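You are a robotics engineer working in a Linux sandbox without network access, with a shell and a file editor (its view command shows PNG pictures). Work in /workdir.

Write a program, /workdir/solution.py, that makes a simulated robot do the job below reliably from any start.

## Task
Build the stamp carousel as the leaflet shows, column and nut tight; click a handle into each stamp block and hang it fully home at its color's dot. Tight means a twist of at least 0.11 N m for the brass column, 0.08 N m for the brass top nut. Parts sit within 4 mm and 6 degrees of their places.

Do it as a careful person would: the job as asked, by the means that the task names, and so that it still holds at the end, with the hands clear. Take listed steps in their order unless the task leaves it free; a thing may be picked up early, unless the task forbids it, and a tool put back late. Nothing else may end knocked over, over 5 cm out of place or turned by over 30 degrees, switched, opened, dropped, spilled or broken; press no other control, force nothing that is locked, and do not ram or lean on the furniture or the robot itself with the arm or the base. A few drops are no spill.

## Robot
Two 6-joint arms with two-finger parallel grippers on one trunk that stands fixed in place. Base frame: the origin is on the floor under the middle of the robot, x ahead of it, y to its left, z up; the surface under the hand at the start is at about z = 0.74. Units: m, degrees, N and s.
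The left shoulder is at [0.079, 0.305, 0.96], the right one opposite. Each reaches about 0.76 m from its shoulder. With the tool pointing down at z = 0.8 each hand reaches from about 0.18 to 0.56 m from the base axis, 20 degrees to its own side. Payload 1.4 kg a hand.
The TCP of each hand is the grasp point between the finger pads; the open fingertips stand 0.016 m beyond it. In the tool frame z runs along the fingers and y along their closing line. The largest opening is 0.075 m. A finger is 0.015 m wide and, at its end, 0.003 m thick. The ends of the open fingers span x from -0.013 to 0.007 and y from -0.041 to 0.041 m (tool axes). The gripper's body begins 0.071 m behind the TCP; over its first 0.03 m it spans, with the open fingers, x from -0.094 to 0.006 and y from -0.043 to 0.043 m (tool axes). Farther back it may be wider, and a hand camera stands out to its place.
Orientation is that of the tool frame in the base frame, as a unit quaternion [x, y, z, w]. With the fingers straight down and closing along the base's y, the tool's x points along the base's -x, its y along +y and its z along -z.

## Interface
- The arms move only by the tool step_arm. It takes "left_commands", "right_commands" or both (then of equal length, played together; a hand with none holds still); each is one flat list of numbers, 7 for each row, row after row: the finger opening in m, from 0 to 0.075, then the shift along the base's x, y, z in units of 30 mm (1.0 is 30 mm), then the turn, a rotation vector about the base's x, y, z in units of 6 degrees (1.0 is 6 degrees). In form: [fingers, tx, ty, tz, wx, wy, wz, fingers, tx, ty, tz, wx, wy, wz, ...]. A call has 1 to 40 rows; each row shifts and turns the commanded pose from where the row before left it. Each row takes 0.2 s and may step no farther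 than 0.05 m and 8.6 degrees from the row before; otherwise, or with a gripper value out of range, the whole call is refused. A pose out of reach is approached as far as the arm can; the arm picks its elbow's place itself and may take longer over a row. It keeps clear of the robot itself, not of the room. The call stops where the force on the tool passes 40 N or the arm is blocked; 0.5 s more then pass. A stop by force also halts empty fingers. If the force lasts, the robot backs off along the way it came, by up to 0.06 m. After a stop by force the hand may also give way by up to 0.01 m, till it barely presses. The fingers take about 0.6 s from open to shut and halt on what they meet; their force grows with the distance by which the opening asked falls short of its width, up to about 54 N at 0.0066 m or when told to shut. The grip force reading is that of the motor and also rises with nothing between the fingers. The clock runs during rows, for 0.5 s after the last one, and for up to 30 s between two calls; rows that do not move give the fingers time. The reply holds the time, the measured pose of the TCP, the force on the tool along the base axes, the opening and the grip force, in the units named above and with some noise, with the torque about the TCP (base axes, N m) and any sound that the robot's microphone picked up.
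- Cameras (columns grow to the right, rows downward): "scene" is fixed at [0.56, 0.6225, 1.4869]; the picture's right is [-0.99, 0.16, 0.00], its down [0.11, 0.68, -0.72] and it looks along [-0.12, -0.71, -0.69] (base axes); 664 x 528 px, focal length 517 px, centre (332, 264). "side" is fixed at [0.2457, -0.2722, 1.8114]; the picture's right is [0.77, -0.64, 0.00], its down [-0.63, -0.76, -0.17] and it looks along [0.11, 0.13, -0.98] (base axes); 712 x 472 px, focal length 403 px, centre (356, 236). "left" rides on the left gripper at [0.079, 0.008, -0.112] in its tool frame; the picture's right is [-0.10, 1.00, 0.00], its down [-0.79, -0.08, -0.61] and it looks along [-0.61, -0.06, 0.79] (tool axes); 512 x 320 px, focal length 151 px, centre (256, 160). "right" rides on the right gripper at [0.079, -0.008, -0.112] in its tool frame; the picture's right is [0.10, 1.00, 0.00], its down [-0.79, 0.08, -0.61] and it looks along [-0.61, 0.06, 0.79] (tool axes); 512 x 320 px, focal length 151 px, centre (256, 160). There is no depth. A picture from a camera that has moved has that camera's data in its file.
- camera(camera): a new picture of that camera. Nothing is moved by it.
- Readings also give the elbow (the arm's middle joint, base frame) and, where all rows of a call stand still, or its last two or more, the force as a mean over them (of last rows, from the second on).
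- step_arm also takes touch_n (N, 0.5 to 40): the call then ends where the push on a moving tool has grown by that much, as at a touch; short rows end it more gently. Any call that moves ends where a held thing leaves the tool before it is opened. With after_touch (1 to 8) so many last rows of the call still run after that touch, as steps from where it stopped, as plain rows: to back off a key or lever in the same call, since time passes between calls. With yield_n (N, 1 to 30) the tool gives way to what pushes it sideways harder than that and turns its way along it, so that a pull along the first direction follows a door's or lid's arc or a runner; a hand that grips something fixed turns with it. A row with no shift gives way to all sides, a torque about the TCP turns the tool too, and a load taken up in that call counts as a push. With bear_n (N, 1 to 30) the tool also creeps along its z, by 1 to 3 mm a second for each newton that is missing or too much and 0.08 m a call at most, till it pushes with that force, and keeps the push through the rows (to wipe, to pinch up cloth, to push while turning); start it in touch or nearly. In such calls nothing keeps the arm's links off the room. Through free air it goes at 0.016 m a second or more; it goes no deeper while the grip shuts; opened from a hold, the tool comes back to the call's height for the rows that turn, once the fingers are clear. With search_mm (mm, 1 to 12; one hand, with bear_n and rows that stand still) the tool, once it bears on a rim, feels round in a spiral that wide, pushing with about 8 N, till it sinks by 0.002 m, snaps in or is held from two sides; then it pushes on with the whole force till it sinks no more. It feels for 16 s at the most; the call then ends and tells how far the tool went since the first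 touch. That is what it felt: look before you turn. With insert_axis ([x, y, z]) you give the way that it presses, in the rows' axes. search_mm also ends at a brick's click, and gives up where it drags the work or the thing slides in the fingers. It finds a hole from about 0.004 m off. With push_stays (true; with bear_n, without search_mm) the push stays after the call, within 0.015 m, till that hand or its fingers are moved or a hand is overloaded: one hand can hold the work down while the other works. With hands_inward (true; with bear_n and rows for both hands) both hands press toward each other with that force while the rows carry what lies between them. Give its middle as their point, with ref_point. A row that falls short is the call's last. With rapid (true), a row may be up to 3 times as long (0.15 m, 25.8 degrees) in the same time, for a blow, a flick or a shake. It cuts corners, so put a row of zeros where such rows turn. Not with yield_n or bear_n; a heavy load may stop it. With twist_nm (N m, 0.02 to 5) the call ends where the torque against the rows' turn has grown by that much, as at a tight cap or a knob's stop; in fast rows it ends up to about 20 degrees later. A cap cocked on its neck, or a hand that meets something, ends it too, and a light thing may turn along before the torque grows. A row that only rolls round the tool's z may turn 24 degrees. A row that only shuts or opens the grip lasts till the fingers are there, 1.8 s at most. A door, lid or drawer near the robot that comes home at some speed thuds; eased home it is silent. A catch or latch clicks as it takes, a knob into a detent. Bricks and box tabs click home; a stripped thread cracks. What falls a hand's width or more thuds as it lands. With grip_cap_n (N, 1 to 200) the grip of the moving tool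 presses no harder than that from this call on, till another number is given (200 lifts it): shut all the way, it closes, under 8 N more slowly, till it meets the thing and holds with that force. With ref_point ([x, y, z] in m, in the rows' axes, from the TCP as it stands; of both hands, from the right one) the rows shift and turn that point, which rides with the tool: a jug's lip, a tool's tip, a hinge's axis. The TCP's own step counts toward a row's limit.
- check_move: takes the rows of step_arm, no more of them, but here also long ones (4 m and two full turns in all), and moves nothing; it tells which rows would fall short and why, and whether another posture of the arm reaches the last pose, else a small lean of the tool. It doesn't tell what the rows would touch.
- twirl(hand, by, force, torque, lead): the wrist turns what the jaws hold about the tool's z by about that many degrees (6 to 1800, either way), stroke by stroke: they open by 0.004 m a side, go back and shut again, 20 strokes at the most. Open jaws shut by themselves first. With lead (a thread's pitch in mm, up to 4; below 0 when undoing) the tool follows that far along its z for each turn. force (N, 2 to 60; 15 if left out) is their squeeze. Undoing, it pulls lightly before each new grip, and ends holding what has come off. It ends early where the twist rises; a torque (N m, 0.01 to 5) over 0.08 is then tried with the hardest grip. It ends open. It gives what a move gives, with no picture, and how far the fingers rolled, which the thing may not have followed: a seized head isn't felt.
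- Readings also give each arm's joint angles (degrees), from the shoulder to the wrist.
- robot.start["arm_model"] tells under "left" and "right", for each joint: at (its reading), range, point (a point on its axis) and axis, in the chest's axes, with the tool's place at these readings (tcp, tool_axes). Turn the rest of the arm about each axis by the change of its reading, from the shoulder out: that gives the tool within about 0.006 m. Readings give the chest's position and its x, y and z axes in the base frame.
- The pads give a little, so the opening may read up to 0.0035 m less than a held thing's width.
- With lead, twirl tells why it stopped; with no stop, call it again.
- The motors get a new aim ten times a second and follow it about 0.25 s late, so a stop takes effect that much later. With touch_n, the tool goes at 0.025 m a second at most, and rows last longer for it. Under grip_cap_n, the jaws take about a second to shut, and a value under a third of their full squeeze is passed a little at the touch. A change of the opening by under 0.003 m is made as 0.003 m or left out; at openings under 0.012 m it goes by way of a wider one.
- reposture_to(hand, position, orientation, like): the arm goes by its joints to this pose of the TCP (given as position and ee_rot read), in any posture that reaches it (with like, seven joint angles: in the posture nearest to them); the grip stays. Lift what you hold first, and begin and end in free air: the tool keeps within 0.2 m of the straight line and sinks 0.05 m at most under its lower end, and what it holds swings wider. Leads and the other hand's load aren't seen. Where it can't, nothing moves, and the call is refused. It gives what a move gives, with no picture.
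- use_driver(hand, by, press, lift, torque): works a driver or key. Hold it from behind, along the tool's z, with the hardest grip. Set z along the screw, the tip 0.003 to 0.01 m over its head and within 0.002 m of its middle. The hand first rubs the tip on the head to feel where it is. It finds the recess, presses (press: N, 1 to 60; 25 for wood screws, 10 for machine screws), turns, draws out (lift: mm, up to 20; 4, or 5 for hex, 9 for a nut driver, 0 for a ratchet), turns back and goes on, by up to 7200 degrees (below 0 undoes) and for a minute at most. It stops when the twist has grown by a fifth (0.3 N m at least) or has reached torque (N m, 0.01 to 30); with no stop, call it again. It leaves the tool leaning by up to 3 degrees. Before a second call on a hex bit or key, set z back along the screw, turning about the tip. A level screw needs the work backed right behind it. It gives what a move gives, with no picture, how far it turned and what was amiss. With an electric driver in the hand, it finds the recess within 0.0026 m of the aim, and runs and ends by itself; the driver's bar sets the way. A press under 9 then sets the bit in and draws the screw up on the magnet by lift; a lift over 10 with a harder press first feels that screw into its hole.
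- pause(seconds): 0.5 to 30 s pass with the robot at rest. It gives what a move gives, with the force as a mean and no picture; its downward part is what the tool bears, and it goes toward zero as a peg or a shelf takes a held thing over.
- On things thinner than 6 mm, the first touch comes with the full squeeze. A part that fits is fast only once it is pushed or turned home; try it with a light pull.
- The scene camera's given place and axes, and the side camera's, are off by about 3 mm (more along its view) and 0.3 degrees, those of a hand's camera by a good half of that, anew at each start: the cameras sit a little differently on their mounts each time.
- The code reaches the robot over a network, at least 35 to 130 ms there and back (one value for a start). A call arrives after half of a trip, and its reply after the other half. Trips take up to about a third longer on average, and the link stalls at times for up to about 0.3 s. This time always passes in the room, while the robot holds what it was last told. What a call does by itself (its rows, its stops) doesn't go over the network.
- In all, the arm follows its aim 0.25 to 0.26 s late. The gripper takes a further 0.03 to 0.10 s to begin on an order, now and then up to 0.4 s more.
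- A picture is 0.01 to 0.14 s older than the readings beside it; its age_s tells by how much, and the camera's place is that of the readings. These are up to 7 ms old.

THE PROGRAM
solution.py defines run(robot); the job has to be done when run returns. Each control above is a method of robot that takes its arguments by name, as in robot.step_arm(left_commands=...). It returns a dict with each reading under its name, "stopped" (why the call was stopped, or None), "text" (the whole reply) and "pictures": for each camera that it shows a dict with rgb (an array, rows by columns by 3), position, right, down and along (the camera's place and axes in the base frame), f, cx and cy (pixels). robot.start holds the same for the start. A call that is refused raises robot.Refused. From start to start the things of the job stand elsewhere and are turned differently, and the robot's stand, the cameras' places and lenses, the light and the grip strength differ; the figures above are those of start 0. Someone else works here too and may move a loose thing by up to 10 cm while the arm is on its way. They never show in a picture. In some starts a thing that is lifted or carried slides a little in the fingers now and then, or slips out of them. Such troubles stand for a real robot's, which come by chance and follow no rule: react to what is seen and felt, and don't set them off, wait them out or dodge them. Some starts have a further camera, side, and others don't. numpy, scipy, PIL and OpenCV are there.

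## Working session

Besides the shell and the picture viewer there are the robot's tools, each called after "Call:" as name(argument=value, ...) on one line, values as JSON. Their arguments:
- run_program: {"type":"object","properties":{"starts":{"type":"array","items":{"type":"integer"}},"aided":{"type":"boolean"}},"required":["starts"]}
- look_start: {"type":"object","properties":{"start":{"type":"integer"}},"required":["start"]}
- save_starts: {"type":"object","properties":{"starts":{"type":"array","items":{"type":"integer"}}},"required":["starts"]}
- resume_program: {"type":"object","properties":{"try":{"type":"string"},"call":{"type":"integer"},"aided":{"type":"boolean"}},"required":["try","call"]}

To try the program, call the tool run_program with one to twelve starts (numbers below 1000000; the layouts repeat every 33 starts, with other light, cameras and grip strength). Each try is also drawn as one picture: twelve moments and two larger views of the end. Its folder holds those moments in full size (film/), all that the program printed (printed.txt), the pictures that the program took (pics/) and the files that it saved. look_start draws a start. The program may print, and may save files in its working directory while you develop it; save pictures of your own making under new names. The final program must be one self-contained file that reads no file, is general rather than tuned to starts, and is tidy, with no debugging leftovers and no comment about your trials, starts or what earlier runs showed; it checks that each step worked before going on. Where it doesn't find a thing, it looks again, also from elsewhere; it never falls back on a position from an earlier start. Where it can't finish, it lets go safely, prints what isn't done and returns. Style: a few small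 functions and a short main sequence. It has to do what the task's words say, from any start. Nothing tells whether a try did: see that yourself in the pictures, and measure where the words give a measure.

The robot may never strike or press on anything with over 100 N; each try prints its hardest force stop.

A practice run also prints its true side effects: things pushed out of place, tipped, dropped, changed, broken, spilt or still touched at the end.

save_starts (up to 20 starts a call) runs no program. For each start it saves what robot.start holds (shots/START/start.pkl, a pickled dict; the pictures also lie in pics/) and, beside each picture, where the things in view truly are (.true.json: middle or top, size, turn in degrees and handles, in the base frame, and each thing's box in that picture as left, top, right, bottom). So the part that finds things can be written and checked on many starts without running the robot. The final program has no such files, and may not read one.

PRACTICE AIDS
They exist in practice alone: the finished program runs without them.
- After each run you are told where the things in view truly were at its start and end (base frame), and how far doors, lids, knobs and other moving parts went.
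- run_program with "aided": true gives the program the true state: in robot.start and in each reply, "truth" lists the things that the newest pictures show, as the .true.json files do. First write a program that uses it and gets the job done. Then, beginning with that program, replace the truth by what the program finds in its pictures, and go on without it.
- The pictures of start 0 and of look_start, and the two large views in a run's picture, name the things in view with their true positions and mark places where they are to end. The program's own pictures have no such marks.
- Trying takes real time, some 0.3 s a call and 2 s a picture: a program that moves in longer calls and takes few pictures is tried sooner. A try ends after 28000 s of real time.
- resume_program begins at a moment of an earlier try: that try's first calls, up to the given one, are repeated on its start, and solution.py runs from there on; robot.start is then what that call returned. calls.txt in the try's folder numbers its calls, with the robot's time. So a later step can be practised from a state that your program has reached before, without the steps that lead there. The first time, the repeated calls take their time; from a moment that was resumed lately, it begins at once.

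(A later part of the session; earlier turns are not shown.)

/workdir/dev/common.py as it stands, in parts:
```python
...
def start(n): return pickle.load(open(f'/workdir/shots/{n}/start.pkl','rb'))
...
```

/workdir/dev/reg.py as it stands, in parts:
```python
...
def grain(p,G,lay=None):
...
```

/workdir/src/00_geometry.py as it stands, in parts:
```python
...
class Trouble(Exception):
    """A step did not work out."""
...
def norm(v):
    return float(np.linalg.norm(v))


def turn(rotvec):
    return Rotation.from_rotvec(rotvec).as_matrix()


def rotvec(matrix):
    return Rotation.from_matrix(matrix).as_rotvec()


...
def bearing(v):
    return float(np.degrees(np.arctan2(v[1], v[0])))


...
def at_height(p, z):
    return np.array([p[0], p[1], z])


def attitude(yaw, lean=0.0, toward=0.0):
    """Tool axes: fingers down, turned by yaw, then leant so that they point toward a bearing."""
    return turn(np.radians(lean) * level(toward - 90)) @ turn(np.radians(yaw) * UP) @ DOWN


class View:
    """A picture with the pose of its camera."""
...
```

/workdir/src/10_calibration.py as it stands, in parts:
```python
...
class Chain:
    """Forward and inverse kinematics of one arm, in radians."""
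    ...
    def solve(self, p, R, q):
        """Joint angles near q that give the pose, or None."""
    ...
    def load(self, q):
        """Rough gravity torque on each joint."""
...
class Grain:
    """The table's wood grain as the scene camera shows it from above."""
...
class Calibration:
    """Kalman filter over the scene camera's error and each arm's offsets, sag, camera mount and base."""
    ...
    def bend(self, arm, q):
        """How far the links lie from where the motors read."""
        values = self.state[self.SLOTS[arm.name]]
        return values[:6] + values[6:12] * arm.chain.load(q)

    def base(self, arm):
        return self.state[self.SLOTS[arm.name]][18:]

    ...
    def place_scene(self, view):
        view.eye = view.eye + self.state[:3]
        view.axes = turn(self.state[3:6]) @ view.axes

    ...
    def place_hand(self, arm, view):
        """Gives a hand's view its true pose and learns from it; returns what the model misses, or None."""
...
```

```bash
cd /workdir; df -h . | tail -1; cat > src/20_arm.py <<'E'

# ---------------------------------------------------------------- moving an arm

SLACK = np.radians([0.2, 0.6, 0.42, 0.24, 0.3, 0.25])       # half of each joint's friction dead band


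class Arm:
    """Moves one hand by its true pose, making up for the joints' friction."""

    def __init__(self, rig, name):
        self.rig, self.name = rig, name
        self.sign = 1 if name == 'left' else -1
        self.chain = Chain(rig.robot.start['arm_model'][name], np.array(rig.robot.start['chest position']))
        self.side = np.zeros(6)         # where the motors' aim stands within the dead bands
        self.fix = np.zeros(6)          # what the model missed in the last picture
        self.opening = OPEN
        self.read(rig.robot.start)

    def read(self, reply):
        rough = np.radians(reply[self.name + '_joint angles'])[JOINTS]
        q = self.chain.solve(np.array(reply[self.name + '_position']),
                             Rotation.from_quat(reply[self.name + '_ee_rot']).as_matrix(), rough)
        self.q = rough if q is None else q
        self.width = reply[self.name + '_grip_width']
        self.force = np.array(reply[self.name + '_ft_force'])

    def pose(self, q=None):
        p, R = self.rig.calibration.pose(self, self.q if q is None else q)
        return p + self.fix[:3], turn(self.fix[3:]) @ R

    def joints(self, p, R, seed, margin=1.5):
        """Motor angles that bring the hand truly to a pose, or None."""
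        model = self.rig.calibration
        bent = self.chain.solve(p - self.fix[:3] - model.base(self), turn(-self.fix[3:]) @ R,
                                seed + model.bend(self, seed))
        if bent is None:
            return None
        q = bent - model.bend(self, bent - model.bend(self, bent))
        room = np.minimum(q - self.chain.limits[0], self.chain.limits[1] - q)
        return q if room.min() > np.radians(margin) else None

    def straight(self, p, R, step, q):
        """Motor angles along a straight line from q to a pose."""
        p0, R0 = self.pose(q)
        twist = rotvec(R @ R0.T)
        count = int(max(norm(p - p0) / step, norm(twist) / np.radians(min(7, 400 * step)))) + 1
        path = []
        for s in np.arange(1, count + 1) / count:
            q = self.joints(p0 + s * (p - p0), turn(s * twist) @ R0, q, 0.0)
            if q is None:
                raise Trouble(f'the {self.name} hand cannot reach {np.round(p, 3)}')
            path.append(q)
        return path

    def rows(self, path):
        """Rows of step_arm for a path of motor angles."""
        rows, before = [], self.q
        p0, R0 = self.chain.pose(before + self.side * SLACK)
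        for q in path:
            self.side = np.clip(self.side + (q - before) / np.radians(0.05), -1, 1)
            p, R = self.chain.pose(q + self.side * SLACK)
            shift, twist = p - p0, np.degrees(rotvec(R @ R0.T))
            count = int(max(norm(shift) / 0.049, norm(twist) / 8.5)) + 1
            rows += [[self.opening, *(shift / 0.03 / count), *(twist / 6 / count)]] * count
            before, p0, R0 = q, p, R
        return rows

    def still(self, count):
        return [[self.opening, 0, 0, 0, 0, 0, 0]] * count

    def play(self, rows, **options):
        """Runs rows; returns why they were stopped, or None."""
        for first in range(0, len(rows), 40):
            commands = [float(x) for x in np.ravel(rows[first:first + 40])]
            reply = self.rig.call('step_arm', **{self.name + '_commands': commands}, **options)
            if reply['stopped']:
                self.side = np.zeros(6)
                return reply['stopped']
        return None

    def line(self, p, R=None, step=0.02, **options):
        R = self.pose()[1] if R is None else R
        return self.play(self.rows(self.straight(p, R, step, self.q)), **options)

    def settle(self, p, R, within=0.0005):
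        """Corrects the hand's pose until it is within that distance."""
        for _ in range(4):
            at, B = self.pose()
            if norm(at - p) < within and norm(rotvec(R @ B.T)) < 12 * within:
                return
            self.line(p, R)

    def grip(self, opening, force=200):
        self.opening = opening
        self.play(self.still(1), grip_cap_n=force)
        return self.width

    def look(self):
        """A picture of the hand's camera with its true pose."""
        view = View(self.rig.robot.camera(camera=self.name)['pictures'][self.name])
        fix = self.rig.calibration.place_hand(self, view)
        self.fix = np.zeros(6) if fix is None else fix
        view.placed = fix is not None
        return view


class Rig:
    """The robot with its two arms and their calibration."""

    def __init__(self, robot):
        self.robot = robot
        self.arms = self.left, self.right = Arm(self, 'left'), Arm(self, 'right')
        self.calibration = Calibration({arm.name: arm.chain for arm in self.arms})

    def call(self, control, **arguments):
        try:
            reply = getattr(self.robot, control)(**arguments)
        except self.robot.Refused as refusal:
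            raise Trouble(f'{control} was refused: {refusal}')
        for arm in self.arms:
            arm.read(reply)
        return reply

    def scene(self):
        view = View(self.robot.camera(camera='scene')['pictures']['scene'])
        if self.calibration.grain is None:
            self.calibration.grain = Grain(view)
        else:
            self.calibration.grain.add(view)
        self.calibration.place_scene(view)
        return view
E
cat > dev/harness.py <<'E'

# ================================================================ development harness
import pickle, time, os, sys, traceback
np.set_printoptions(precision=4, suppress=True, linewidth=170)
LOG = []
class Spy:
    def __init__(s, robot):
        s.r = robot; s.start = robot.start; s.Refused = robot.Refused; s.last = robot.start; s.n = 0; s.truth = robot.start.get('truth')
        LOG.append(('start', {}, robot.start))
    def __getattr__(s, name):
        if name.startswith('_') or name == 'r': raise AttributeError(name)
        def f(**k):
            r = getattr(s.r, name)(**k); s.n += 1
            if 'left_position' in r: s.last = r
            if r.get('truth'): s.truth = r['truth']
            LOG.append((name, k, r)); return r
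        return f
    def __getstate__(s): return {'n': s.n, 'start': {k: v for k, v in s.start.items() if k != 'pictures'}}
    def __setstate__(s, d): s.__dict__.update(d)
def dump(): pickle.dump(LOG, open('log.pkl', 'wb'))
def note(*a):
    with open('notes.txt', 'a') as f: print(*a, file=f)
def show(arm, tag=''):
    p, R = arm.pose(); L = arm.rig.robot.last; h = arm.name
    note(f"#{arm.rig.robot.n} t={L['time_s']:.1f} {tag} {h} p", np.round(p*1000, 1), 'z', np.round(R[:, 2], 3), 'yaw %.1f' % bearing(-R[:, 0]), 'F', L[h+'_ft_force'], 'T', L[h+'_ft_torque'], 'w', L[h+'_grip_width'], L[h+'_gripper_force'], 'stop', L['stopped'])
def text(rig):
    note('   TEXT', ' | '.join(l for l in rig.robot.last['text'].split('\n') if not l.startswith(('left_', 'right_', 'chest', 'time_s'))))
def truths(rig, name, cams=('scene',)):
    out = []
    for c in cams:
        r = rig.robot.camera(camera=c)
        out += [t for t in r['truth'] if name in t['name'] and t not in out]
    return out
def tshow(rig, name, cams=('scene',)):
    ts = truths(rig, name, cams)
    for t in ts: note('   TRUE', t['name'], t['centre'], 'yaw', t['yaw'], 'tilt', t['tilt'], t['foot_top_z'])
    return ts
def checkpoint(rig, name, extra=None):
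    pickle.dump((rig, extra), open(f'cp_{name}.pkl', 'wb')); note('CHECKPOINT', name, 'call', rig.robot.n)
def restore(robot, path):
    import io
    class U(pickle.Unpickler):
        def find_class(s, m, n): return globals()[n] if n in globals() and not m.startswith(('numpy', 'scipy', 'builtins')) else super().find_class(m, n)
    rig, extra = U(open(path, 'rb')).load(); old = rig.robot; rig.robot = Spy(robot); rig.robot.n = old.n; rig.robot.start = old.start
    return rig, extra
def seed(arm, p, R):
    az = bearing(p - [0.06, 0.3*arm.sign, 0]); best = None
    for j6 in (0, -80, 80):
        q = arm.joints(p, R, np.radians([az, 30, 95, 55, 90, j6]))
        if q is not None and (best is None or abs(q[5]) < abs(best[5])): best = q
    return best
def hop(arm, p, R, floor=0.86):
    """up, across in joint space, down"""
    p = np.array(p, float); p0, R0 = arm.pose(); path = []; q = arm.q
    if p0[2] < floor: path += arm.straight(at_height(p0, floor), R0, 0.02, q); q = path[-1]
    q1 = seed(arm, at_height(p, max(p[2], floor)), R)
    if q1 is None: raise Trouble('no reach %s' % p)
    m = int(np.degrees(np.abs(q1-q).max())/5)+2; q0 = q
    for s in np.arange(1, m+1)/m:
        q = q0+(q1-q0)*s; a, B = arm.pose(q)
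        if a[2] < floor:
            qq = arm.joints(at_height(a, floor), B, q)
            if qq is not None: q = qq
        path.append(q)
    if p[2] < floor: path += arm.straight(p, R, 0.02, q)
    return arm.play(arm.rows(path))
def begin(robot):
    rig = Rig(Spy(robot))
    for a in rig.arms: hop(a, [0.19, 0.3*a.sign, 0.96], attitude(0))
    rig.scene()
    for a in rig.arms:
        for p, R in (([0.42, 0.25*a.sign, 0.9], attitude(0)), ([0.45, 0.1*a.sign, 0.88], attitude(-60*a.sign, 20, -20*a.sign)), ([0.4, 0.2*a.sign, 0.88], attitude(50*a.sign, 10, 0))):
            hop(a, p, R); v = a.look(); note('cal', a.name, v.placed, a.fix*[1000, 1000, 1000, 57, 57, 57])
        hop(a, [0.22, 0.33*a.sign, 0.94], attitude(0))
    return rig
def run(robot):
    try: experiment(robot)
    except Exception: note(traceback.format_exc()); print(traceback.format_exc()[-600:])
    finally: dump()
E
cat > mk.sh <<'E'
#!/bin/bash
# mk.sh experiment-file
cd /workdir; cat src/[0-8]*.py dev/harness.py "$1" > solution.py; python -c "import ast;ast.parse(open('solution.py').read())"
E
chmod +x mk.sh
cat > dev/e1.py <<'E'
def experiment(robot):
    note('read test', os.path.exists('/workdir/dev/e1.py'), os.getcwd())
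    rig=begin(robot); checkpoint(rig,'cal'); r=rig.right; l=rig.left
    # precision of moves
    rng=np.random.default_rng(0); R=attitude(10)
    for k in range(5):
        p=np.array([0.42,-0.2,0.87])+rng.normal(size=3)*[0.04,0.04,0.005]; hop(r,p,R); e=[(r.pose()[0]-p)*1000]
        for i in range(3): r.line(p,R); e.append((r.pose()[0]-p)*1000)
        note('settle',np.round(e,1).tolist(), np.degrees(rotvec(r.pose()[1]@R.T)))
    # press on bare table with shut fingers
    p=np.array([0.46,-0.24,0.80]); R=attitude(0); hop(r,p,R); r.grip(0.0); r.look(); r.settle(p,R); show(r,'above')
    s=r.line(at_height(p,0.745),R,0.004,touch_n=5); show(r,'touch'); text(rig); r.look(); show(r,'looked')
    for k in range(5):
        r.play([[0,0,0,-0.1,0,0,0]]+r.still(3)); show(r,'push 3mm')
    r.look(); show(r,'looked')
    r.line(p,R); r.settle(p,R); show(r,'up')
    r.line(at_height(p,0.765),R,0.004); show(r,'near')
    for F in (5,15,25):
        r.play(r.still(12),bear_n=F); show(r,'bear %d'%F); text(rig)
    r.look(); show(r,'looked')
    r.side[:]=0; r.line(p,R); show(r,'up'); r.settle(p,R); show(r,'up')
    # top of the foot's stud
    f=np.array(tshow(rig,'foot')[0]['centre']); p=at_height(f,0.82); hop(r,p,R); r.look(); r.settle(p,R)
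    r.line(at_height(p,0.775),R,0.003,touch_n=4); show(r,'stud touch'); r.look()
    r.line(p,R); r.grip(0.03); p=at_height(f,0.777); r.line(p,R); r.settle(p,R); r.look(); r.grip(0.0); show(r,'stud grip'); r.look(); tshow(rig,'foot')
    r.play(r.still(4)); show(r,'rest')
    r.line(p+[0,0,0.015],R,0.004); r.play(r.still(4)); show(r,'lifted'); r.look(); tshow(rig,'foot')
    r.line(p,R,0.004); show(r,'down'); r.line(p+[-0.02,-0.03,0],R,0.004); show(r,'dragged'); r.grip(0.03); r.line(r.pose()[0]+[0,0,0.08]); tshow(rig,'foot')
E
./mk.sh dev/e1.py
```

```text
/dev/vda        252G  1.8G   80G   3% /
```

Call:
run_program(starts=[0], aided=true)

```text
start 0: the program ran to its end; ended at 37 s after 17 calls; force stops 0; side effects: none; picture: runs/005_start0/film.png
truly, at the start (base frame, m): carousel foot middle [0.411, -0.119, 0.755], turned 92.0 degrees; slotted wheel middle [0.576, -0.345, 0.751], turned -180.0 degrees; red stamp block middle [0.566, 0.105, 0.75], turned -48.0 degrees; orange stamp block middle [0.419, 0.223, 0.75], turned -15.0 degrees; yellow stamp block middle [0.485, 0.044, 0.75], turned -45.0 degrees; green stamp block middle [0.326, 0.028, 0.75], turned -67.0 degrees; blue stamp block middle [0.478, 0.119, 0.75], turned -121.0 degrees; purple stamp block middle [0.573, 0.261, 0.75], turned -67.0 degrees; brass column middle [0.581, -0.061, 0.754], turned -106.0 degrees; brass top nut middle [0.39, -0.495, 0.752], turned 110.0 degrees; stamp handle middle [0.279, -0.242, 0.752], turned 129.0 degrees; stamp handle middle [0.354, -0.36, 0.774], turned -90.0 degrees; stamp handle middle [0.265, -0.362, 0.752], turned -156.0 degrees; stamp handle middle [0.366, -0.22, 0.752], turned 129.0 degrees; stamp handle middle [0.41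, -0.36, 0.774], turned -90.0 degrees; stamp handle middle [0.41, -0.415, 0.774], turned -90.0 degrees
truly, at the end (base frame, m): carousel foot middle [0.411, -0.119, 0.755], turned 92.0 degrees; slotted wheel middle [0.576, -0.345, 0.751], turned -180.0 degrees; red stamp block middle [0.566, 0.105, 0.75], turned -48.0 degrees; orange stamp block middle [0.419, 0.223, 0.75], turned -15.0 degrees; yellow stamp block middle [0.485, 0.044, 0.75], turned -45.0 degrees; green stamp block middle [0.326, 0.028, 0.75], turned -67.0 degrees; blue stamp block middle [0.478, 0.119, 0.75], turned -121.0 degrees; purple stamp block middle [0.573, 0.261, 0.75], turned -67.0 degrees; brass column middle [0.581, -0.061, 0.754], turned -106.0 degrees; brass top nut middle [0.39, -0.495, 0.752], turned 110.0 degrees; stamp handle middle [0.279, -0.242, 0.752], turned 129.0 degrees; stamp handle middle [0.354, -0.36, 0.774], turned -90.0 degrees; stamp handle middle [0.265, -0.362, 0.752], turned -156.0 degrees; stamp handle middle [0.366, -0.22, 0.752], turned 129.0 degrees; stamp handle middle [0.41, -0.36, 0.774], turned -90.0 degrees; stamp handle middle [0.41, -0.415, 0.774], turned -90.0 degrees
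Traceback (most recent call last):
  File "solution.py", line 541, in run
    try: experiment(robot)
         ~~~~~~~~~~^^^^^^^
  File "solution.py", line 546, in experiment
    rig=begin(robot); checkpoint(rig,'cal'); r=rig.right; l=rig.left
                      ~~~~~~~~~~^^^^^^^^^^^
  File "solution.py", line 503, in checkpoint
    pickle.dump((rig, extra), open(f'cp_{name}.pkl', 'wb')); note('CHECKPOINT', name, 'call', rig.robot.n)
    ~~~~~~~~~~~^^^^^^^^^^^^^^^^^^^^^^^^^^^^^^^^^^^^^^^^^^^^
_pickle.PicklingError: Can't pickle <class '<run_path>.Rig'>: import of module '<run_path>' failed
```

```bash
cd /workdir; cat runs/005_start0/notes.txt | head; python - <<'E'
import re
s=open('dev/harness.py').read()
a=s.index('def checkpoint'); b=s.index('def seed')
s=s[:a]+'''class PK(pickle.Pickler):
    def persistent_id(s, o):
        if isinstance(o, type) and o.__module__ == __name__: return o.__name__
class UP_(pickle.Unpickler):
    def persistent_load(s, n): return globals()[n]
    def find_class(s, m, n): return super().find_class(m, n)
def flatten(o, memo):
    """own objects -> plain data"""
    if id(o) in memo: return ('@ref', memo[id(o)])
    if isinstance(o, Spy): return ('@spy',)
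    if type(o).__module__ == __name__ and hasattr(o, '__dict__'):
        k = memo[id(o)] = len(memo)
        return ('@obj', k, type(o).__name__, {a: flatten(v, memo) for a, v in o.__dict__.items()})
    if type(o) in (list, tuple): return ('@seq', type(o).__name__, [flatten(v, memo) for v in o])
    if type(o) is dict: return ('@dict', {a: flatten(v, memo) for a, v in o.items()})
    return ('@val', o)
def unflatten(d, memo, spy):
    if d[0] == '@ref': return memo[d[1]]
    if d[0] == '@spy': return spy
    if d[0] == '@obj':
        o = memo[d[1]] = object.__new__(globals()[d[2]])
        for a, v in d[3].items(): o.__dict__[a] = unflatten(v, memo, spy)
        return o
    if d[0] == '@seq': return {'list': list, 'tuple': tuple}[d[1]](unflatten(v, memo, spy) for v in d[2])
    if d[0] == '@dict': return {a: unflatten(v, memo, spy) for a, v in d[1].items()}
    return d[1]
def checkpoint(rig, name, extra=None):
    pickle.dump((flatten((rig, extra), {}), rig.robot.n, rig.robot.last), open(f'cp_{name}.pkl', 'wb')); note('CHECKPOINT', name, 'call', rig.robot.n)
def restore(robot, path):
    d, n, last = pickle.load(open(path, 'rb')); spy = Spy(robot); spy.n = n; spy.last = last
    return unflatten(d, {}, spy)
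'''+s[b:]
s=s.replace(s[s.index('class PK'):s.index('def flatten')],'')
s=s.replace(s[s.index('    def __getstate__'):s.index('def dump')],'')
open('dev/harness.py','w').write(s)
E
./mk.sh dev/e1.py
```

```text
read test True /workdir/runs/005_start0
cal left True [-0.0405  0.0404 -0.0178 -0.0022  0.0225  0.0114]
cal left True [-0.1646 -0.1006 -1.2215  0.1416  0.1496 -0.0812]
cal left True [-0.056   0.2954  0.0791  0.15    0.054  -0.1224]
cal right True [-0.0199 -0.0802  0.119  -0.0118 -0.0059  0.0041]
cal right True [-0.0491 -0.3657 -0.6505 -0.1128  0.0446  0.0058]
cal right True [ 0.0074  0.2218  0.0646 -0.0391 -0.0076  0.1608]
Traceback (most recent call last):
  File "solution.py", line 541, in run
    try: experiment(robot)
```

Call:
run_program(starts=[0], aided=true)

```text
start 0: the program ran to its end; ended at 126 s after 97 calls; force stops 0; side effects: none; picture: runs/006_start0/film.png
truly, at the start (base frame, m): carousel foot middle [0.411, -0.119, 0.755], turned 92.0 degrees; slotted wheel middle [0.576, -0.345, 0.751], turned -180.0 degrees; red stamp block middle [0.566, 0.105, 0.75], turned -48.0 degrees; orange stamp block middle [0.419, 0.223, 0.75], turned -15.0 degrees; yellow stamp block middle [0.485, 0.044, 0.75], turned -45.0 degrees; green stamp block middle [0.326, 0.028, 0.75], turned -67.0 degrees; blue stamp block middle [0.478, 0.119, 0.75], turned -121.0 degrees; purple stamp block middle [0.573, 0.261, 0.75], turned -67.0 degrees; brass column middle [0.581, -0.061, 0.754], turned -106.0 degrees; brass top nut middle [0.39, -0.495, 0.752], turned 110.0 degrees; stamp handle middle [0.279, -0.242, 0.752], turned 129.0 degrees; stamp handle middle [0.354, -0.36, 0.774], turned -90.0 degrees; stamp handle middle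 [0.265, -0.362, 0.752], turned -156.0 degrees; stamp handle middle [0.366, -0.22, 0.752], turned 129.0 degrees; stamp handle middle [0.41, -0.36, 0.774], turned -90.0 degrees; stamp handle middle [0.41, -0.415, 0.774], turned -90.0 degrees
truly, at the end (base frame, m): carousel foot middle [0.409, -0.119, 0.755], turned 94.0 degrees; slotted wheel middle [0.576, -0.345, 0.751], turned -180.0 degrees; red stamp block middle [0.566, 0.105, 0.75], turned -48.0 degrees; orange stamp block middle [0.419, 0.223, 0.75], turned -15.0 degrees; yellow stamp block middle [0.485, 0.044, 0.75], turned -45.0 degrees; green stamp block middle [0.326, 0.028, 0.75], turned -67.0 degrees; blue stamp block middle [0.478, 0.119, 0.75], turned -121.0 degrees; purple stamp block middle [0.573, 0.261, 0.75], turned -67.0 degrees; brass column middle [0.581, -0.061, 0.754], turned -106.0 degrees; brass top nut middle [0.39, -0.495, 0.752], turned 110.0 degrees; stamp handle middle [0.279, -0.242, 0.752], turned 129.0 degrees; stamp handle middle [0.354, -0.36, 0.774], turned -90.0 degrees; stamp handle middle [0.265, -0.362, 0.752], turned -156.0 degrees; stamp handle middle [0.366, -0.22, 0.752], turned 129.0 degrees; stamp handle middle [0.41, -0.36, 0.774], turned -90.0 degrees; stamp handle middle [0.41, -0.415, 0.774], turned -90.0 degrees
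```

```bash
cd /workdir; cat runs/006_start0/notes.txt
```

```text
read test True /workdir/runs/006_start0
cal left True [-0.0416  0.0571 -0.0148 -0.0002  0.0228  0.0121]
cal left True [-0.23   -0.2675 -1.3458  0.1304  0.1757 -0.0971]
cal left True [-0.0247  0.1842  0.0085  0.1231  0.0606 -0.116 ]
cal right True [-0.0158 -0.0825  0.1104 -0.0123 -0.0055  0.0042]
cal right True [-0.066  -0.2788 -0.4837 -0.0934  0.025   0.0283]
cal right True [-0.0096  0.3008  0.1557 -0.0322 -0.0198  0.1572]
CHECKPOINT cal call 17
settle [[-0.1, -0.3, 0.0], [1.0, -0.6, -0.2], [-2.0, -1.2, -1.6], [0.3, 1.4, 0.2]] [ 0.1258 -0.0065 -0.3399]
settle [[-1.2, -1.2, -0.1], [1.2, 1.5, 2.2], [0.0, 0.0, -0.7], [-0.4, -0.0, 0.3]] [-0.3487  0.1581  0.2375]
settle [[0.0, -0.8, -0.8], [0.6, -0.5, -0.7], [-2.3, -1.0, -1.2], [1.7, -0.1, -0.1]] [-0.0725 -0.4144 -0.0041]
settle [[0.6, 0.7, 0.5], [-0.9, 0.3, 0.2], [0.7, 0.7, 0.1], [0.6, -0.0, -0.1]] [-0.0847 -0.165  -0.226 ]
settle [[-1.4, -1.3, 0.1], [-0.6, -1.2, -0.1], [0.5, 2.1, -0.3], [1.1, -0.4, -0.5]] [ 0.0559 -0.0079  0.1205]
#44 t=67.8 above right p [ 456.6 -239.8  799.1] z [-0.009 -0.005 -1.   ] yaw 0.1 F [-0.8, -0.3, 0.0] T [0.02, -0.02, 0.01] w 0.0 38.0 stop None
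#45 t=71.3 touch right p [ 460.7 -240.9  758.6] z [ 0.001  0.003 -1.   ] yaw 0.1 F [1.0, 0.6, 1.0] T [-0.01, -0.02, -0.01] w 0.0 37.8 stop stopped in row 13 (right hand): the force on the tool changed by as much as was asked; the commanded pose now lies on the row's line, as far along as the tool got
   TEXT right joints allow a turn about the tool's z of: [110.0, -130.0] | stopped in row 13 (right hand): the force on the tool changed by as much as was asked; the commanded pose now lies on the row's line, as far along as the tool got
#46 t=71.3 looked right p [ 460.6 -241.2  758.7] z [-0.     0.003 -1.   ] yaw -0.0 F [1.0, 0.6, 1.0] T [-0.01, -0.02, -0.01] w 0.0 37.8 stop stopped in row 13 (right hand): the force on the tool changed by as much as was asked; the commanded pose now lies on the row's line, as far along as the tool got
#47 t=72.9 push 3mm right p [ 460.5 -241.4  758.6] z [-0.002  0.003 -1.   ] yaw -0.1 F [2.0, 0.4, 2.7] T [-0.01, 0.0, 0.02] w 0.0 37.8 stop None
#48 t=74.2 push 3mm right p [ 460.6 -241.1  758.4] z [-0.     0.003 -1.   ] yaw -0.1 F [1.4, 1.0, 2.7] T [-0.03, 0.0, 0.0] w 0.0 38.4 stop None
#49 t=75.6 push 3mm right p [ 460.6 -240.9  758.2] z [-0.     0.003 -1.   ] yaw -0.1 F [2.0, 0.5, 2.7] T [0.01, 0.0, -0.01] w 0.0 37.7 stop None
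#50 t=77.0 push 3mm right p [ 460.5 -240.9  757.9] z [-0.     0.005 -1.   ] yaw -0.1 F [2.1, 0.1, 5.3] T [-0.02, 0.04, -0.01] w 0.0 37.8 stop None
#51 t=78.3 push 3mm right p [ 460.5 -240.9  757.7] z [-0.     0.005 -1.   ] yaw -0.1 F [0.9, 0.2, 6.6] T [-0.07, 0.02, 0.04] w 0.0 38.0 stop None
#52 t=78.3 looked right p [ 460.5 -240.8  758.1] z [ 0.     0.005 -1.   ] yaw -0.1 F [0.9, 0.2, 6.6] T [-0.07, 0.02, 0.04] w 0.0 38.0 stop None
#57 t=82.8 up right p [ 460.9 -238.2  800.8] z [ 0.002  0.007 -1.   ] yaw 0.1 F [2.3, 0.2, 0.4] T [0.0, 0.06, 0.0] w 0.0 38.0 stop None
#58 t=85.2 near right p [ 460.8 -242.2  766.3] z [ 0.004 -0.007 -1.   ] yaw -0.3 F [0.0, -0.3, 1.4] T [0.01, 0.0, -0.03] w 0.0 38.4 stop None
#59 t=88.2 bear 5 right p [ 460.7 -242.   758.1] z [ 0.004 -0.007 -1.   ] yaw -0.3 F [-0.8, 0.2, 5.0] T [-0.04, 0.03, 0.02] w 0.0 37.9 stop None
   TEXT right joints allow a turn about the tool's z of: [110.0, -130.0]
#60 t=91.1 bear 15 right p [ 460.5 -241.7  757. ] z [-0.    -0.007 -1.   ] yaw -0.2 F [-2.3, -0.4, 13.9] T [-0.01, 0.08, 0.0] w 0.0 37.8 stop None
   TEXT right joints allow a turn about the tool's z of: [110.0, -130.0]
#61 t=94.1 bear 25 right p [ 461.  -241.3  755.6] z [-0.012 -0.009 -1.   ] yaw -0.3 F [-4.3, -0.6, 24.3] T [-0.05, -0.19, 0.02] w 0.0 38.1 stop None
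   TEXT right joints allow a turn about the tool's z of: [110.0, -130.0]
#62 t=94.1 looked right p [ 461.8 -241.7  757.7] z [-0.008 -0.008 -1.   ] yaw -0.4 F [-4.3, -0.6, 24.3] T [-0.05, -0.19, 0.02] w 0.0 38.1 stop None
#63 t=95.5 up right p [ 461.  -240.6  760.7] z [ 0.014 -0.002 -1.   ] yaw -0.1 F [2.5, -0.8, 6.6] T [-0.05, 0.05, -0.01] w 0.0 37.6 stop None
#67 t=99.0 up right p [ 462.6 -239.5  801. ] z [ 0.01 -0.   -1.  ] yaw 0.2 F [-2.7, -0.6, -0.1] T [-0.01, -0.02, 0.01] w 0.0 37.6 stop None
   TRUE carousel foot [0.411, -0.119, 0.755] yaw 92.0 tilt 0 [0.74, 0.77]
#75 t=108.4 stud touch right p [ 408.6 -118.8  789.5] z [-0.008 -0.007 -1.   ] yaw -0.2 F [-1.4, 0.0, 0.4] T [0.0, -0.02, 0.01] w 0.0 37.4 stop stopped in row 13 (right hand): the force on the tool changed by as much as was asked; the commanded pose now lies on the row's line, as far along as the tool got
#85 t=116.1 stud grip right p [ 411.3 -120.7  779.1] z [-0.002 -0.011 -1.   ] yaw 0.4 F [0.8, 0.4, 5.6] T [0.12, 0.01, -0.01] w 0.007 53.9 stop None
   TRUE carousel foot [0.411, -0.119, 0.755] yaw 92.0 tilt 0 [0.74, 0.77]
#88 t=117.8 rest right p [ 411.1 -120.9  778.9] z [-0.002 -0.013 -1.   ] yaw 0.4 F [0.1, -0.9, 3.9] T [0.0, -0.01, -0.01] w 0.007 54.3 stop None
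#90 t=120.5 lifted right p [ 410.9 -120.4  780.2] z [ 0.002 -0.007 -1.   ] yaw 0.2 F [3.0, 0.2, -2.3] T [0.04, 0.05, 0.09] w 0.007 53.7 stop None
   TRUE carousel foot [0.411, -0.119, 0.755] yaw 92.0 tilt 0 [0.74, 0.77]
#93 t=121.6 down right p [ 411.  -121.   778.5] z [ 0.    -0.005 -1.   ] yaw -0.2 F [4.7, -0.9, 4.3] T [-0.06, 0.14, 0.08] w 0.007 54.2 stop None
#94 t=124.0 dragged right p [ 407.4 -126.9  781. ] z [ 0.072  0.064 -0.995] yaw -0.4 F [3.2, 5.6, -0.3] T [-0.5, 0.08, -0.01] w 0.0072 53.6 stop None
   TRUE carousel foot [0.409, -0.119, 0.755] yaw 94.0 tilt 0 [0.74, 0.77]
```

```bash
cd /workdir/dev; cat > lib.py <<'E'
import os,sys,time,glob; os.environ['OMP_NUM_THREADS']='1'; os.environ['OPENBLAS_NUM_THREADS']='1'
sys.path.insert(0,'/workdir/dev')
from common import *
import common
for f in sorted(glob.glob('/workdir/src/[0-8]*.py')): exec(compile(open(f).read(),f,'exec'))
cv2.setNumThreads(1)
np.set_printoptions(precision=3,suppress=True,linewidth=190)
def qof(c,r,h):
    q0=np.radians(r[h+'_joint angles'])[JOINTS]
    q=c.solve(np.array(r[h+'_position']),Rotation.from_quat(r[h+'_ee_rot']).as_matrix(),q0)
    return q0 if q is None else q
E
cat > fr3.py <<'E'
from lib import *
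L=load('006'); s=L[0][2]; h='right'; c=Chain(s['arm_model'][h],np.array(s['chest position']))
p=np.array(s[h+'_position']); R=Rotation.from_quat(s[h+'_ee_rot']).as_matrix(); qp=qcp=qof(c,s,h)
for i,(name,k,r) in enumerate(L):
    if name!='step_arm' or h+'_commands' not in k: continue
    rows=np.reshape(k[h+'_commands'],(-1,7))
    for w in rows: p=p+w[1:4]*0.03; R=turn(np.radians(w[4:]*6))@R
    q=qof(c,r,h); qc=c.solve(p,R,q)
    print(i,len(rows),'dcmd',np.degrees(qc-qcp).round(2),'dq',np.degrees(q-qp).round(2),'gap',np.degrees(qc-q).round(2),r[h+'_ft_force']); qp,qcp=q,qc
    if r['stopped']: break
E
python fr3.py
```

```text
2 7 dcmd [ -2.95 -18.48  25.64  -7.6   -0.97  -2.83] dq [ -2.64 -17.83  25.04  -7.42  -0.47  -2.52] gap [-0.31 -0.65  0.6  -0.18 -0.5  -0.31] [1.3, 0.9, 1.1]
11 12 dcmd [  7.63  54.31 -44.64  -9.64  -0.22   7.78] dq [  7.07  53.18 -43.62  -9.6   -0.42   7.19] gap [ 0.24  0.48 -0.42 -0.22 -0.31  0.29] [-2.5, 0.6, -0.5]
13 8 dcmd [ 24.04  -2.11   8.71 -26.44   3.4  -34.21] dq [ 24.02  -0.81   7.44 -25.78   3.11 -33.73] gap [ 0.26 -0.82  0.85 -0.88 -0.01 -0.2 ] [0.7, 1.0, -0.8]
15 20 dcmd [-20.27 -12.86  17.4    5.53  -2.09  91.23] dq [-19.67 -12.98  17.89   4.35  -1.73  90.54] gap [-0.34 -0.7   0.36  0.3  -0.37  0.49] [1.5, 0.6, -0.3]
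17 15 dcmd [-20.83 -30.04  17.32  23.39  -2.36 -70.56] dq [-20.4  -30.27  17.2   23.4   -2.34 -69.53] gap [-0.78 -0.46  0.49  0.29 -0.39 -0.54] [1.3, 0.0, 0.2]
18 11 dcmd [ 23.43  50.49 -44.8   -5.95  -0.06  13.44] dq [ 22.45  49.43 -44.08  -5.42  -0.49  12.7 ] gap [ 0.2   0.59 -0.23 -0.24  0.04  0.2 ] [-2.4, -1.3, -0.8]
19 1 dcmd [ 0.26  0.02 -0.03 -0.02  1.08 -0.47] dq [ 0.33  0.18 -0.26  0.01  0.94 -0.01] gap [ 0.13  0.42  0.   -0.26  0.18 -0.26] [-2.8, 0.0, 0.0]
20 1 dcmd [-0.37 -1.36  1.06 -0.02 -1.06 -0.18] dq [-0.15 -0.11  0.59  0.03 -0.44 -0.27] gap [-0.09 -0.83  0.47 -0.31 -0.45 -0.17] [1.9, 1.1, -0.4]
21 1 dcmd [ 0.36 -0.05 -1.21 -0.05 -0.03  0.7 ] dq [ 0.17  0.03 -0.56  0.02 -0.15  0.63] gap [ 0.1  -0.92 -0.18 -0.38 -0.32 -0.1 ] [0.1, -0.3, -1.1]
22 2 dcmd [-2.63 -0.96  2.78 -0.94  0.72 -3.08] dq [-2.27 -1.41  2.68 -1.36  0.26 -2.85] gap [-0.26 -0.46 -0.08  0.05  0.13 -0.33] [1.3, 1.2, 0.3]
23 1 dcmd [ 0.23  1.64 -1.56  0.89 -0.73  0.78] dq [ 0.26  0.61 -1.51  1.   -0.02  0.48] gap [-0.28  0.57 -0.12 -0.07 -0.58 -0.04] [-2.8, 0.2, 0.1]
24 1 dcmd [-0.4  -1.36  1.62 -1.06 -0.12 -0.71] dq [-0.29 -0.17  0.97 -0.83 -0.34 -0.29] gap [-0.38 -0.61  0.53 -0.3  -0.36 -0.46] [1.6, 0.4, 0.5]
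25 1 dcmd [ 0.42  0.16 -1.02  0.72  0.82  0.52] dq [ 0.24  0.13 -0.41  0.58  0.54  0.  ] gap [-0.2  -0.57 -0.09 -0.16 -0.08  0.06] [-1.3, 0.1, -1.5]
26 7 dcmd [  5.82  16.6  -25.73   9.83  -0.89   6.07] dq [  5.44  15.46 -25.43   9.48  -0.77   5.91] gap [ 0.18  0.56 -0.38  0.19 -0.2   0.22] [-4.6, -1.8, -0.4]
27 1 dcmd [ 0.26  0.26 -0.65  0.56  1.04  0.03] dq [ 0.31  0.44 -0.81  0.55  0.78 -0.04] gap [ 0.13  0.38 -0.22  0.19  0.06  0.29] [-4.2, -1.3, 0.1]
28 1 dcmd [-0.22 -1.36  0.98  0.02 -0.94  0.07] dq [-0.13 -0.12  0.44  0.27 -0.5  -0.02] gap [ 0.03 -0.86  0.32 -0.06 -0.38  0.38] [-0.6, -0.3, -0.3]
29 1 dcmd [ 0.26 -0.05 -1.12 -0.76  0.76  0.09] dq [ 0.07 -0.06 -0.31 -0.61  0.35  0.09] gap [ 0.22 -0.85 -0.49 -0.21  0.03  0.38] [-1.9, -0.5, -1.0]
30 10 dcmd [ -5.09 -27.12  45.01 -16.48  -0.81  -5.19] dq [ -4.62 -26.9   43.86 -16.36  -0.22  -4.63] gap [-0.25 -1.08  0.66 -0.33 -0.57 -0.18] [1.6, 0.7, 0.2]
31 1 dcmd [-0.07 -0.17  0.36 -0.25  0.2  -0.07] dq [ 0.05 -0.27  0.47 -0.18  0.11 -0.06] gap [-0.37 -0.97  0.55 -0.4  -0.48 -0.18] [1.0, -0.4, 0.1]
32 1 dcmd [-0.12  1.3  -0.94 -0.08 -0.26 -0.  ] dq [-0.13  0.09 -0.15 -0.22 -0.3  -0.13] gap [-0.37  0.23 -0.25 -0.26 -0.43 -0.06] [-2.7, 0.9, -0.1]
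33 1 dcmd [0.03 0.01 0.34 0.63 0.82 0.62] dq [ 0.01 -0.    0.05  0.    0.34  0.35] gap [-0.34  0.24  0.05  0.36  0.05  0.21] [-0.2, 0.1, -0.1]
34 4 dcmd [ 4.77 -7.94 11.62 -4.66 -0.72  4.17] dq [ 4.13 -7.   11.47 -4.23 -0.32  4.01] gap [ 0.29 -0.71  0.2  -0.07 -0.36  0.37] [3.0, 0.7, 0.4]
35 1 dcmd [ 0.26  1.49 -1.21  0.12  0.79  0.16] dq [ 0.24  0.05 -0.04 -0.13  0.5   0.24] gap [ 0.32  0.74 -0.97  0.19 -0.06  0.28] [-2.6, -1.9, 0.5]
36 1 dcmd [ 0.03  0.25 -0.33  0.53 -0.91 -0.48] dq [ 0.21  0.61 -0.72  0.31 -0.64 -0.03] gap [ 0.14  0.38 -0.59  0.41 -0.34 -0.17] [-2.2, -1.5, 0.8]
37 1 dcmd [-0.58 -1.56  1.22 -0.63  0.93 -0.16] dq [-0.31 -0.16  0.24 -0.24  0.28 -0.31] gap [-0.12 -1.03  0.39  0.02  0.31 -0.02] [2.0, 0.8, -0.5]
38 13 dcmd [ -9.66  31.49 -33.22   2.79   0.05   0.96] dq [ -9.56  29.49 -32.52   2.58   0.46   0.77] gap [-0.22  0.97 -0.3   0.23 -0.09  0.17] [-0.3, -0.2, 1.2]
39 1 dcmd [ 0. -0.  0. -0. -0.  0.] dq [-0.05  0.46 -0.07  0.2   0.03  0.05] gap [-0.17  0.5  -0.22  0.03 -0.12  0.12] [-1.7, -0.3, -0.2]
41 1 dcmd [-0.02  0.38 -1.5   0.35 -0.98 -0.9 ] dq [-0.03  0.43 -1.57  0.34 -0.69 -0.47] gap [-0.16  0.46 -0.15  0.04 -0.4  -0.31] [-1.9, -0.3, 0.1]
42 1 dcmd [ 0.05 -0.88  1.77 -0.56  0.92  0.4 ] dq [ 0.25  0.15  1.03  0.03  0.4  -0.01] gap [-0.36 -0.58  0.59 -0.55  0.12  0.1 ] [-2.4, 0.1, -0.3]
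43 1 dcmd [-0.27 -0.59 -0.89 -0.32 -0.55  0.25] dq [-0.32 -0.25 -0.18 -0.76 -0.28  0.05] gap [-0.32 -0.92 -0.11 -0.11 -0.15  0.3 ] [0.1, 0.4, 0.0]
44 1 dcmd [0.41 0.39 0.84 0.92 0.68 0.02] dq [ 0.24 -0.09  0.64  0.55  0.41  0.11] gap [-0.15 -0.44  0.09  0.26  0.11  0.22] [-0.8, -0.3, 0.0]
45 14 dcmd [-0.49  6.85  2.28 -9.28 -0.81 -0.48] dq [-0.34  4.52  1.6  -6.74 -0.37 -0.33] gap [-0.3   1.89  0.78 -2.28 -0.33  0.06] [1.0, 0.6, 1.0]
```

```bash
cd /workdir; cat > dev/e2.py <<'E'
def experiment(robot):
    rig=Rig(Spy(robot)); r=rig.right; c=r.chain; s=robot.start
    cmd=[np.array(s['right_position']),Rotation.from_quat(s['right_ee_rot']).as_matrix()]
    def go(qs,hold=0):
        rows=[]
        for q in qs:
            p,R=c.pose(q); rows.append([0.075,*((p-cmd[0])/0.03),*(np.degrees(rotvec(R@cmd[1].T))/6)]); cmd[:]=p,R
        rig.call('step_arm',right_commands=[float(x) for x in np.ravel(rows+r.still(hold))]); D.append((tag,qs[-1].copy(),r.q.copy(),rig.robot.last['time_s']))
    D=[]; tag='go'
    q0=c.solve(np.array([0.42,-0.2,0.86]),attitude(0),WORKING); qa=r.q.copy()
    go([qa+(q0-qa)*k/25 for k in range(1,26)]); q=q0.copy(); sg=np.array([1,-1,1,1,1,1.])
    tag='loop'
    for d,n in ((1,14),(-1,22),(1,22)):
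        for k in range(n): q=q+d*sg*SLACK*0.25; go([q])
    tag='wait'
    for step in (2,-2,4,-4):
        q=q+sg*np.radians(step); go([q])
        for k in range(3): go([q])
    tag='ramp'
    for n in (2,5,10):
        for d in (1,-1,1,-1):
            q1=q+d*sg*np.radians(2.5); go([q+(q1-q)*k/n for k in range(1,n+1)]); q=q1; go([q])
    tag='rand'; rng=np.random.default_rng(0)
    for k in range(60):
        q=r.q+(q0-r.q)*0.1+SLACK*rng.choice([-1,1],6)*rng.uniform(0.7,2.2,6); go([q],int(k%2))
    tag='dither'
    for k in range(12):
        q=q0+rng.normal(size=6)*np.radians(1.0); sg=rng.choice([-1,1],6)
        amps=[2.2,-1.9,1.6,-1.35,1.1,-0.9,0.7,-0.5] if k%2 else np.repeat([1.8,-1.5,1.25,-1.0,0.75,-0.5],2)
        go([q,q]+[q+sg*SLACK*a for a in amps]+[q])
    pickle.dump(D,open('D.pkl','wb'))
E
./mk.sh dev/e2.py
```

```text
(no output)
```

Call:
run_program(starts=[0])

```text
start 0: the program ran to its end; ended at 181 s after 171 calls; force stops 0; side effects: none; picture: runs/007_start0/film.png
truly, at the start (base frame, m): carousel foot middle [0.411, -0.119, 0.755], turned 92.0 degrees; slotted wheel middle [0.576, -0.345, 0.751], turned -180.0 degrees; red stamp block middle [0.566, 0.105, 0.75], turned -48.0 degrees; orange stamp block middle [0.419, 0.223, 0.75], turned -15.0 degrees; yellow stamp block middle [0.485, 0.044, 0.75], turned -45.0 degrees; green stamp block middle [0.326, 0.028, 0.75], turned -67.0 degrees; blue stamp block middle [0.478, 0.119, 0.75], turned -121.0 degrees; purple stamp block middle [0.573, 0.261, 0.75], turned -67.0 degrees; brass column middle [0.581, -0.061, 0.754], turned -106.0 degrees; brass top nut middle [0.39, -0.495, 0.752], turned 110.0 degrees; stamp handle middle [0.279, -0.242, 0.752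], turned 129.0 degrees; stamp handle middle [0.354, -0.36, 0.774], turned -90.0 degrees; stamp handle middle [0.265, -0.362, 0.752], turned -156.0 degrees; stamp handle middle [0.366, -0.22, 0.752], turned 129.0 degrees; stamp handle middle [0.41, -0.36, 0.774], turned -90.0 degrees; stamp handle middle [0.41, -0.415, 0.774], turned -90.0 degrees
truly, at the end (base frame, m): carousel foot middle [0.411, -0.119, 0.755], turned 92.0 degrees; slotted wheel middle [0.576, -0.345, 0.751], turned -180.0 degrees; red stamp block middle [0.566, 0.105, 0.75], turned -48.0 degrees; orange stamp block middle [0.419, 0.223, 0.75], turned -15.0 degrees; yellow stamp block middle [0.485, 0.044, 0.75], turned -45.0 degrees; green stamp block middle [0.326, 0.028, 0.75], turned -67.0 degrees; blue stamp block middle [0.478, 0.119, 0.75], turned -121.0 degrees; purple stamp block middle [0.573, 0.261, 0.75], turned -67.0 degrees; brass column middle [0.581, -0.061, 0.754], turned -106.0 degrees; brass top nut middle [0.39, -0.495, 0.752], turned 110.0 degrees; stamp handle middle [0.279, -0.242, 0.752], turned 129.0 degrees; stamp handle middle [0.354, -0.36, 0.774], turned -90.0 degrees; stamp handle middle [0.265, -0.362, 0.752], turned -156.0 degrees; stamp handle middle [0.366, -0.22, 0.752], turned 129.0 degrees; stamp handle middle [0.41, -0.36, 0.774], turned -90.0 degrees; stamp handle middle [0.41, -0.415, 0.774], turned -90.0 degrees
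```

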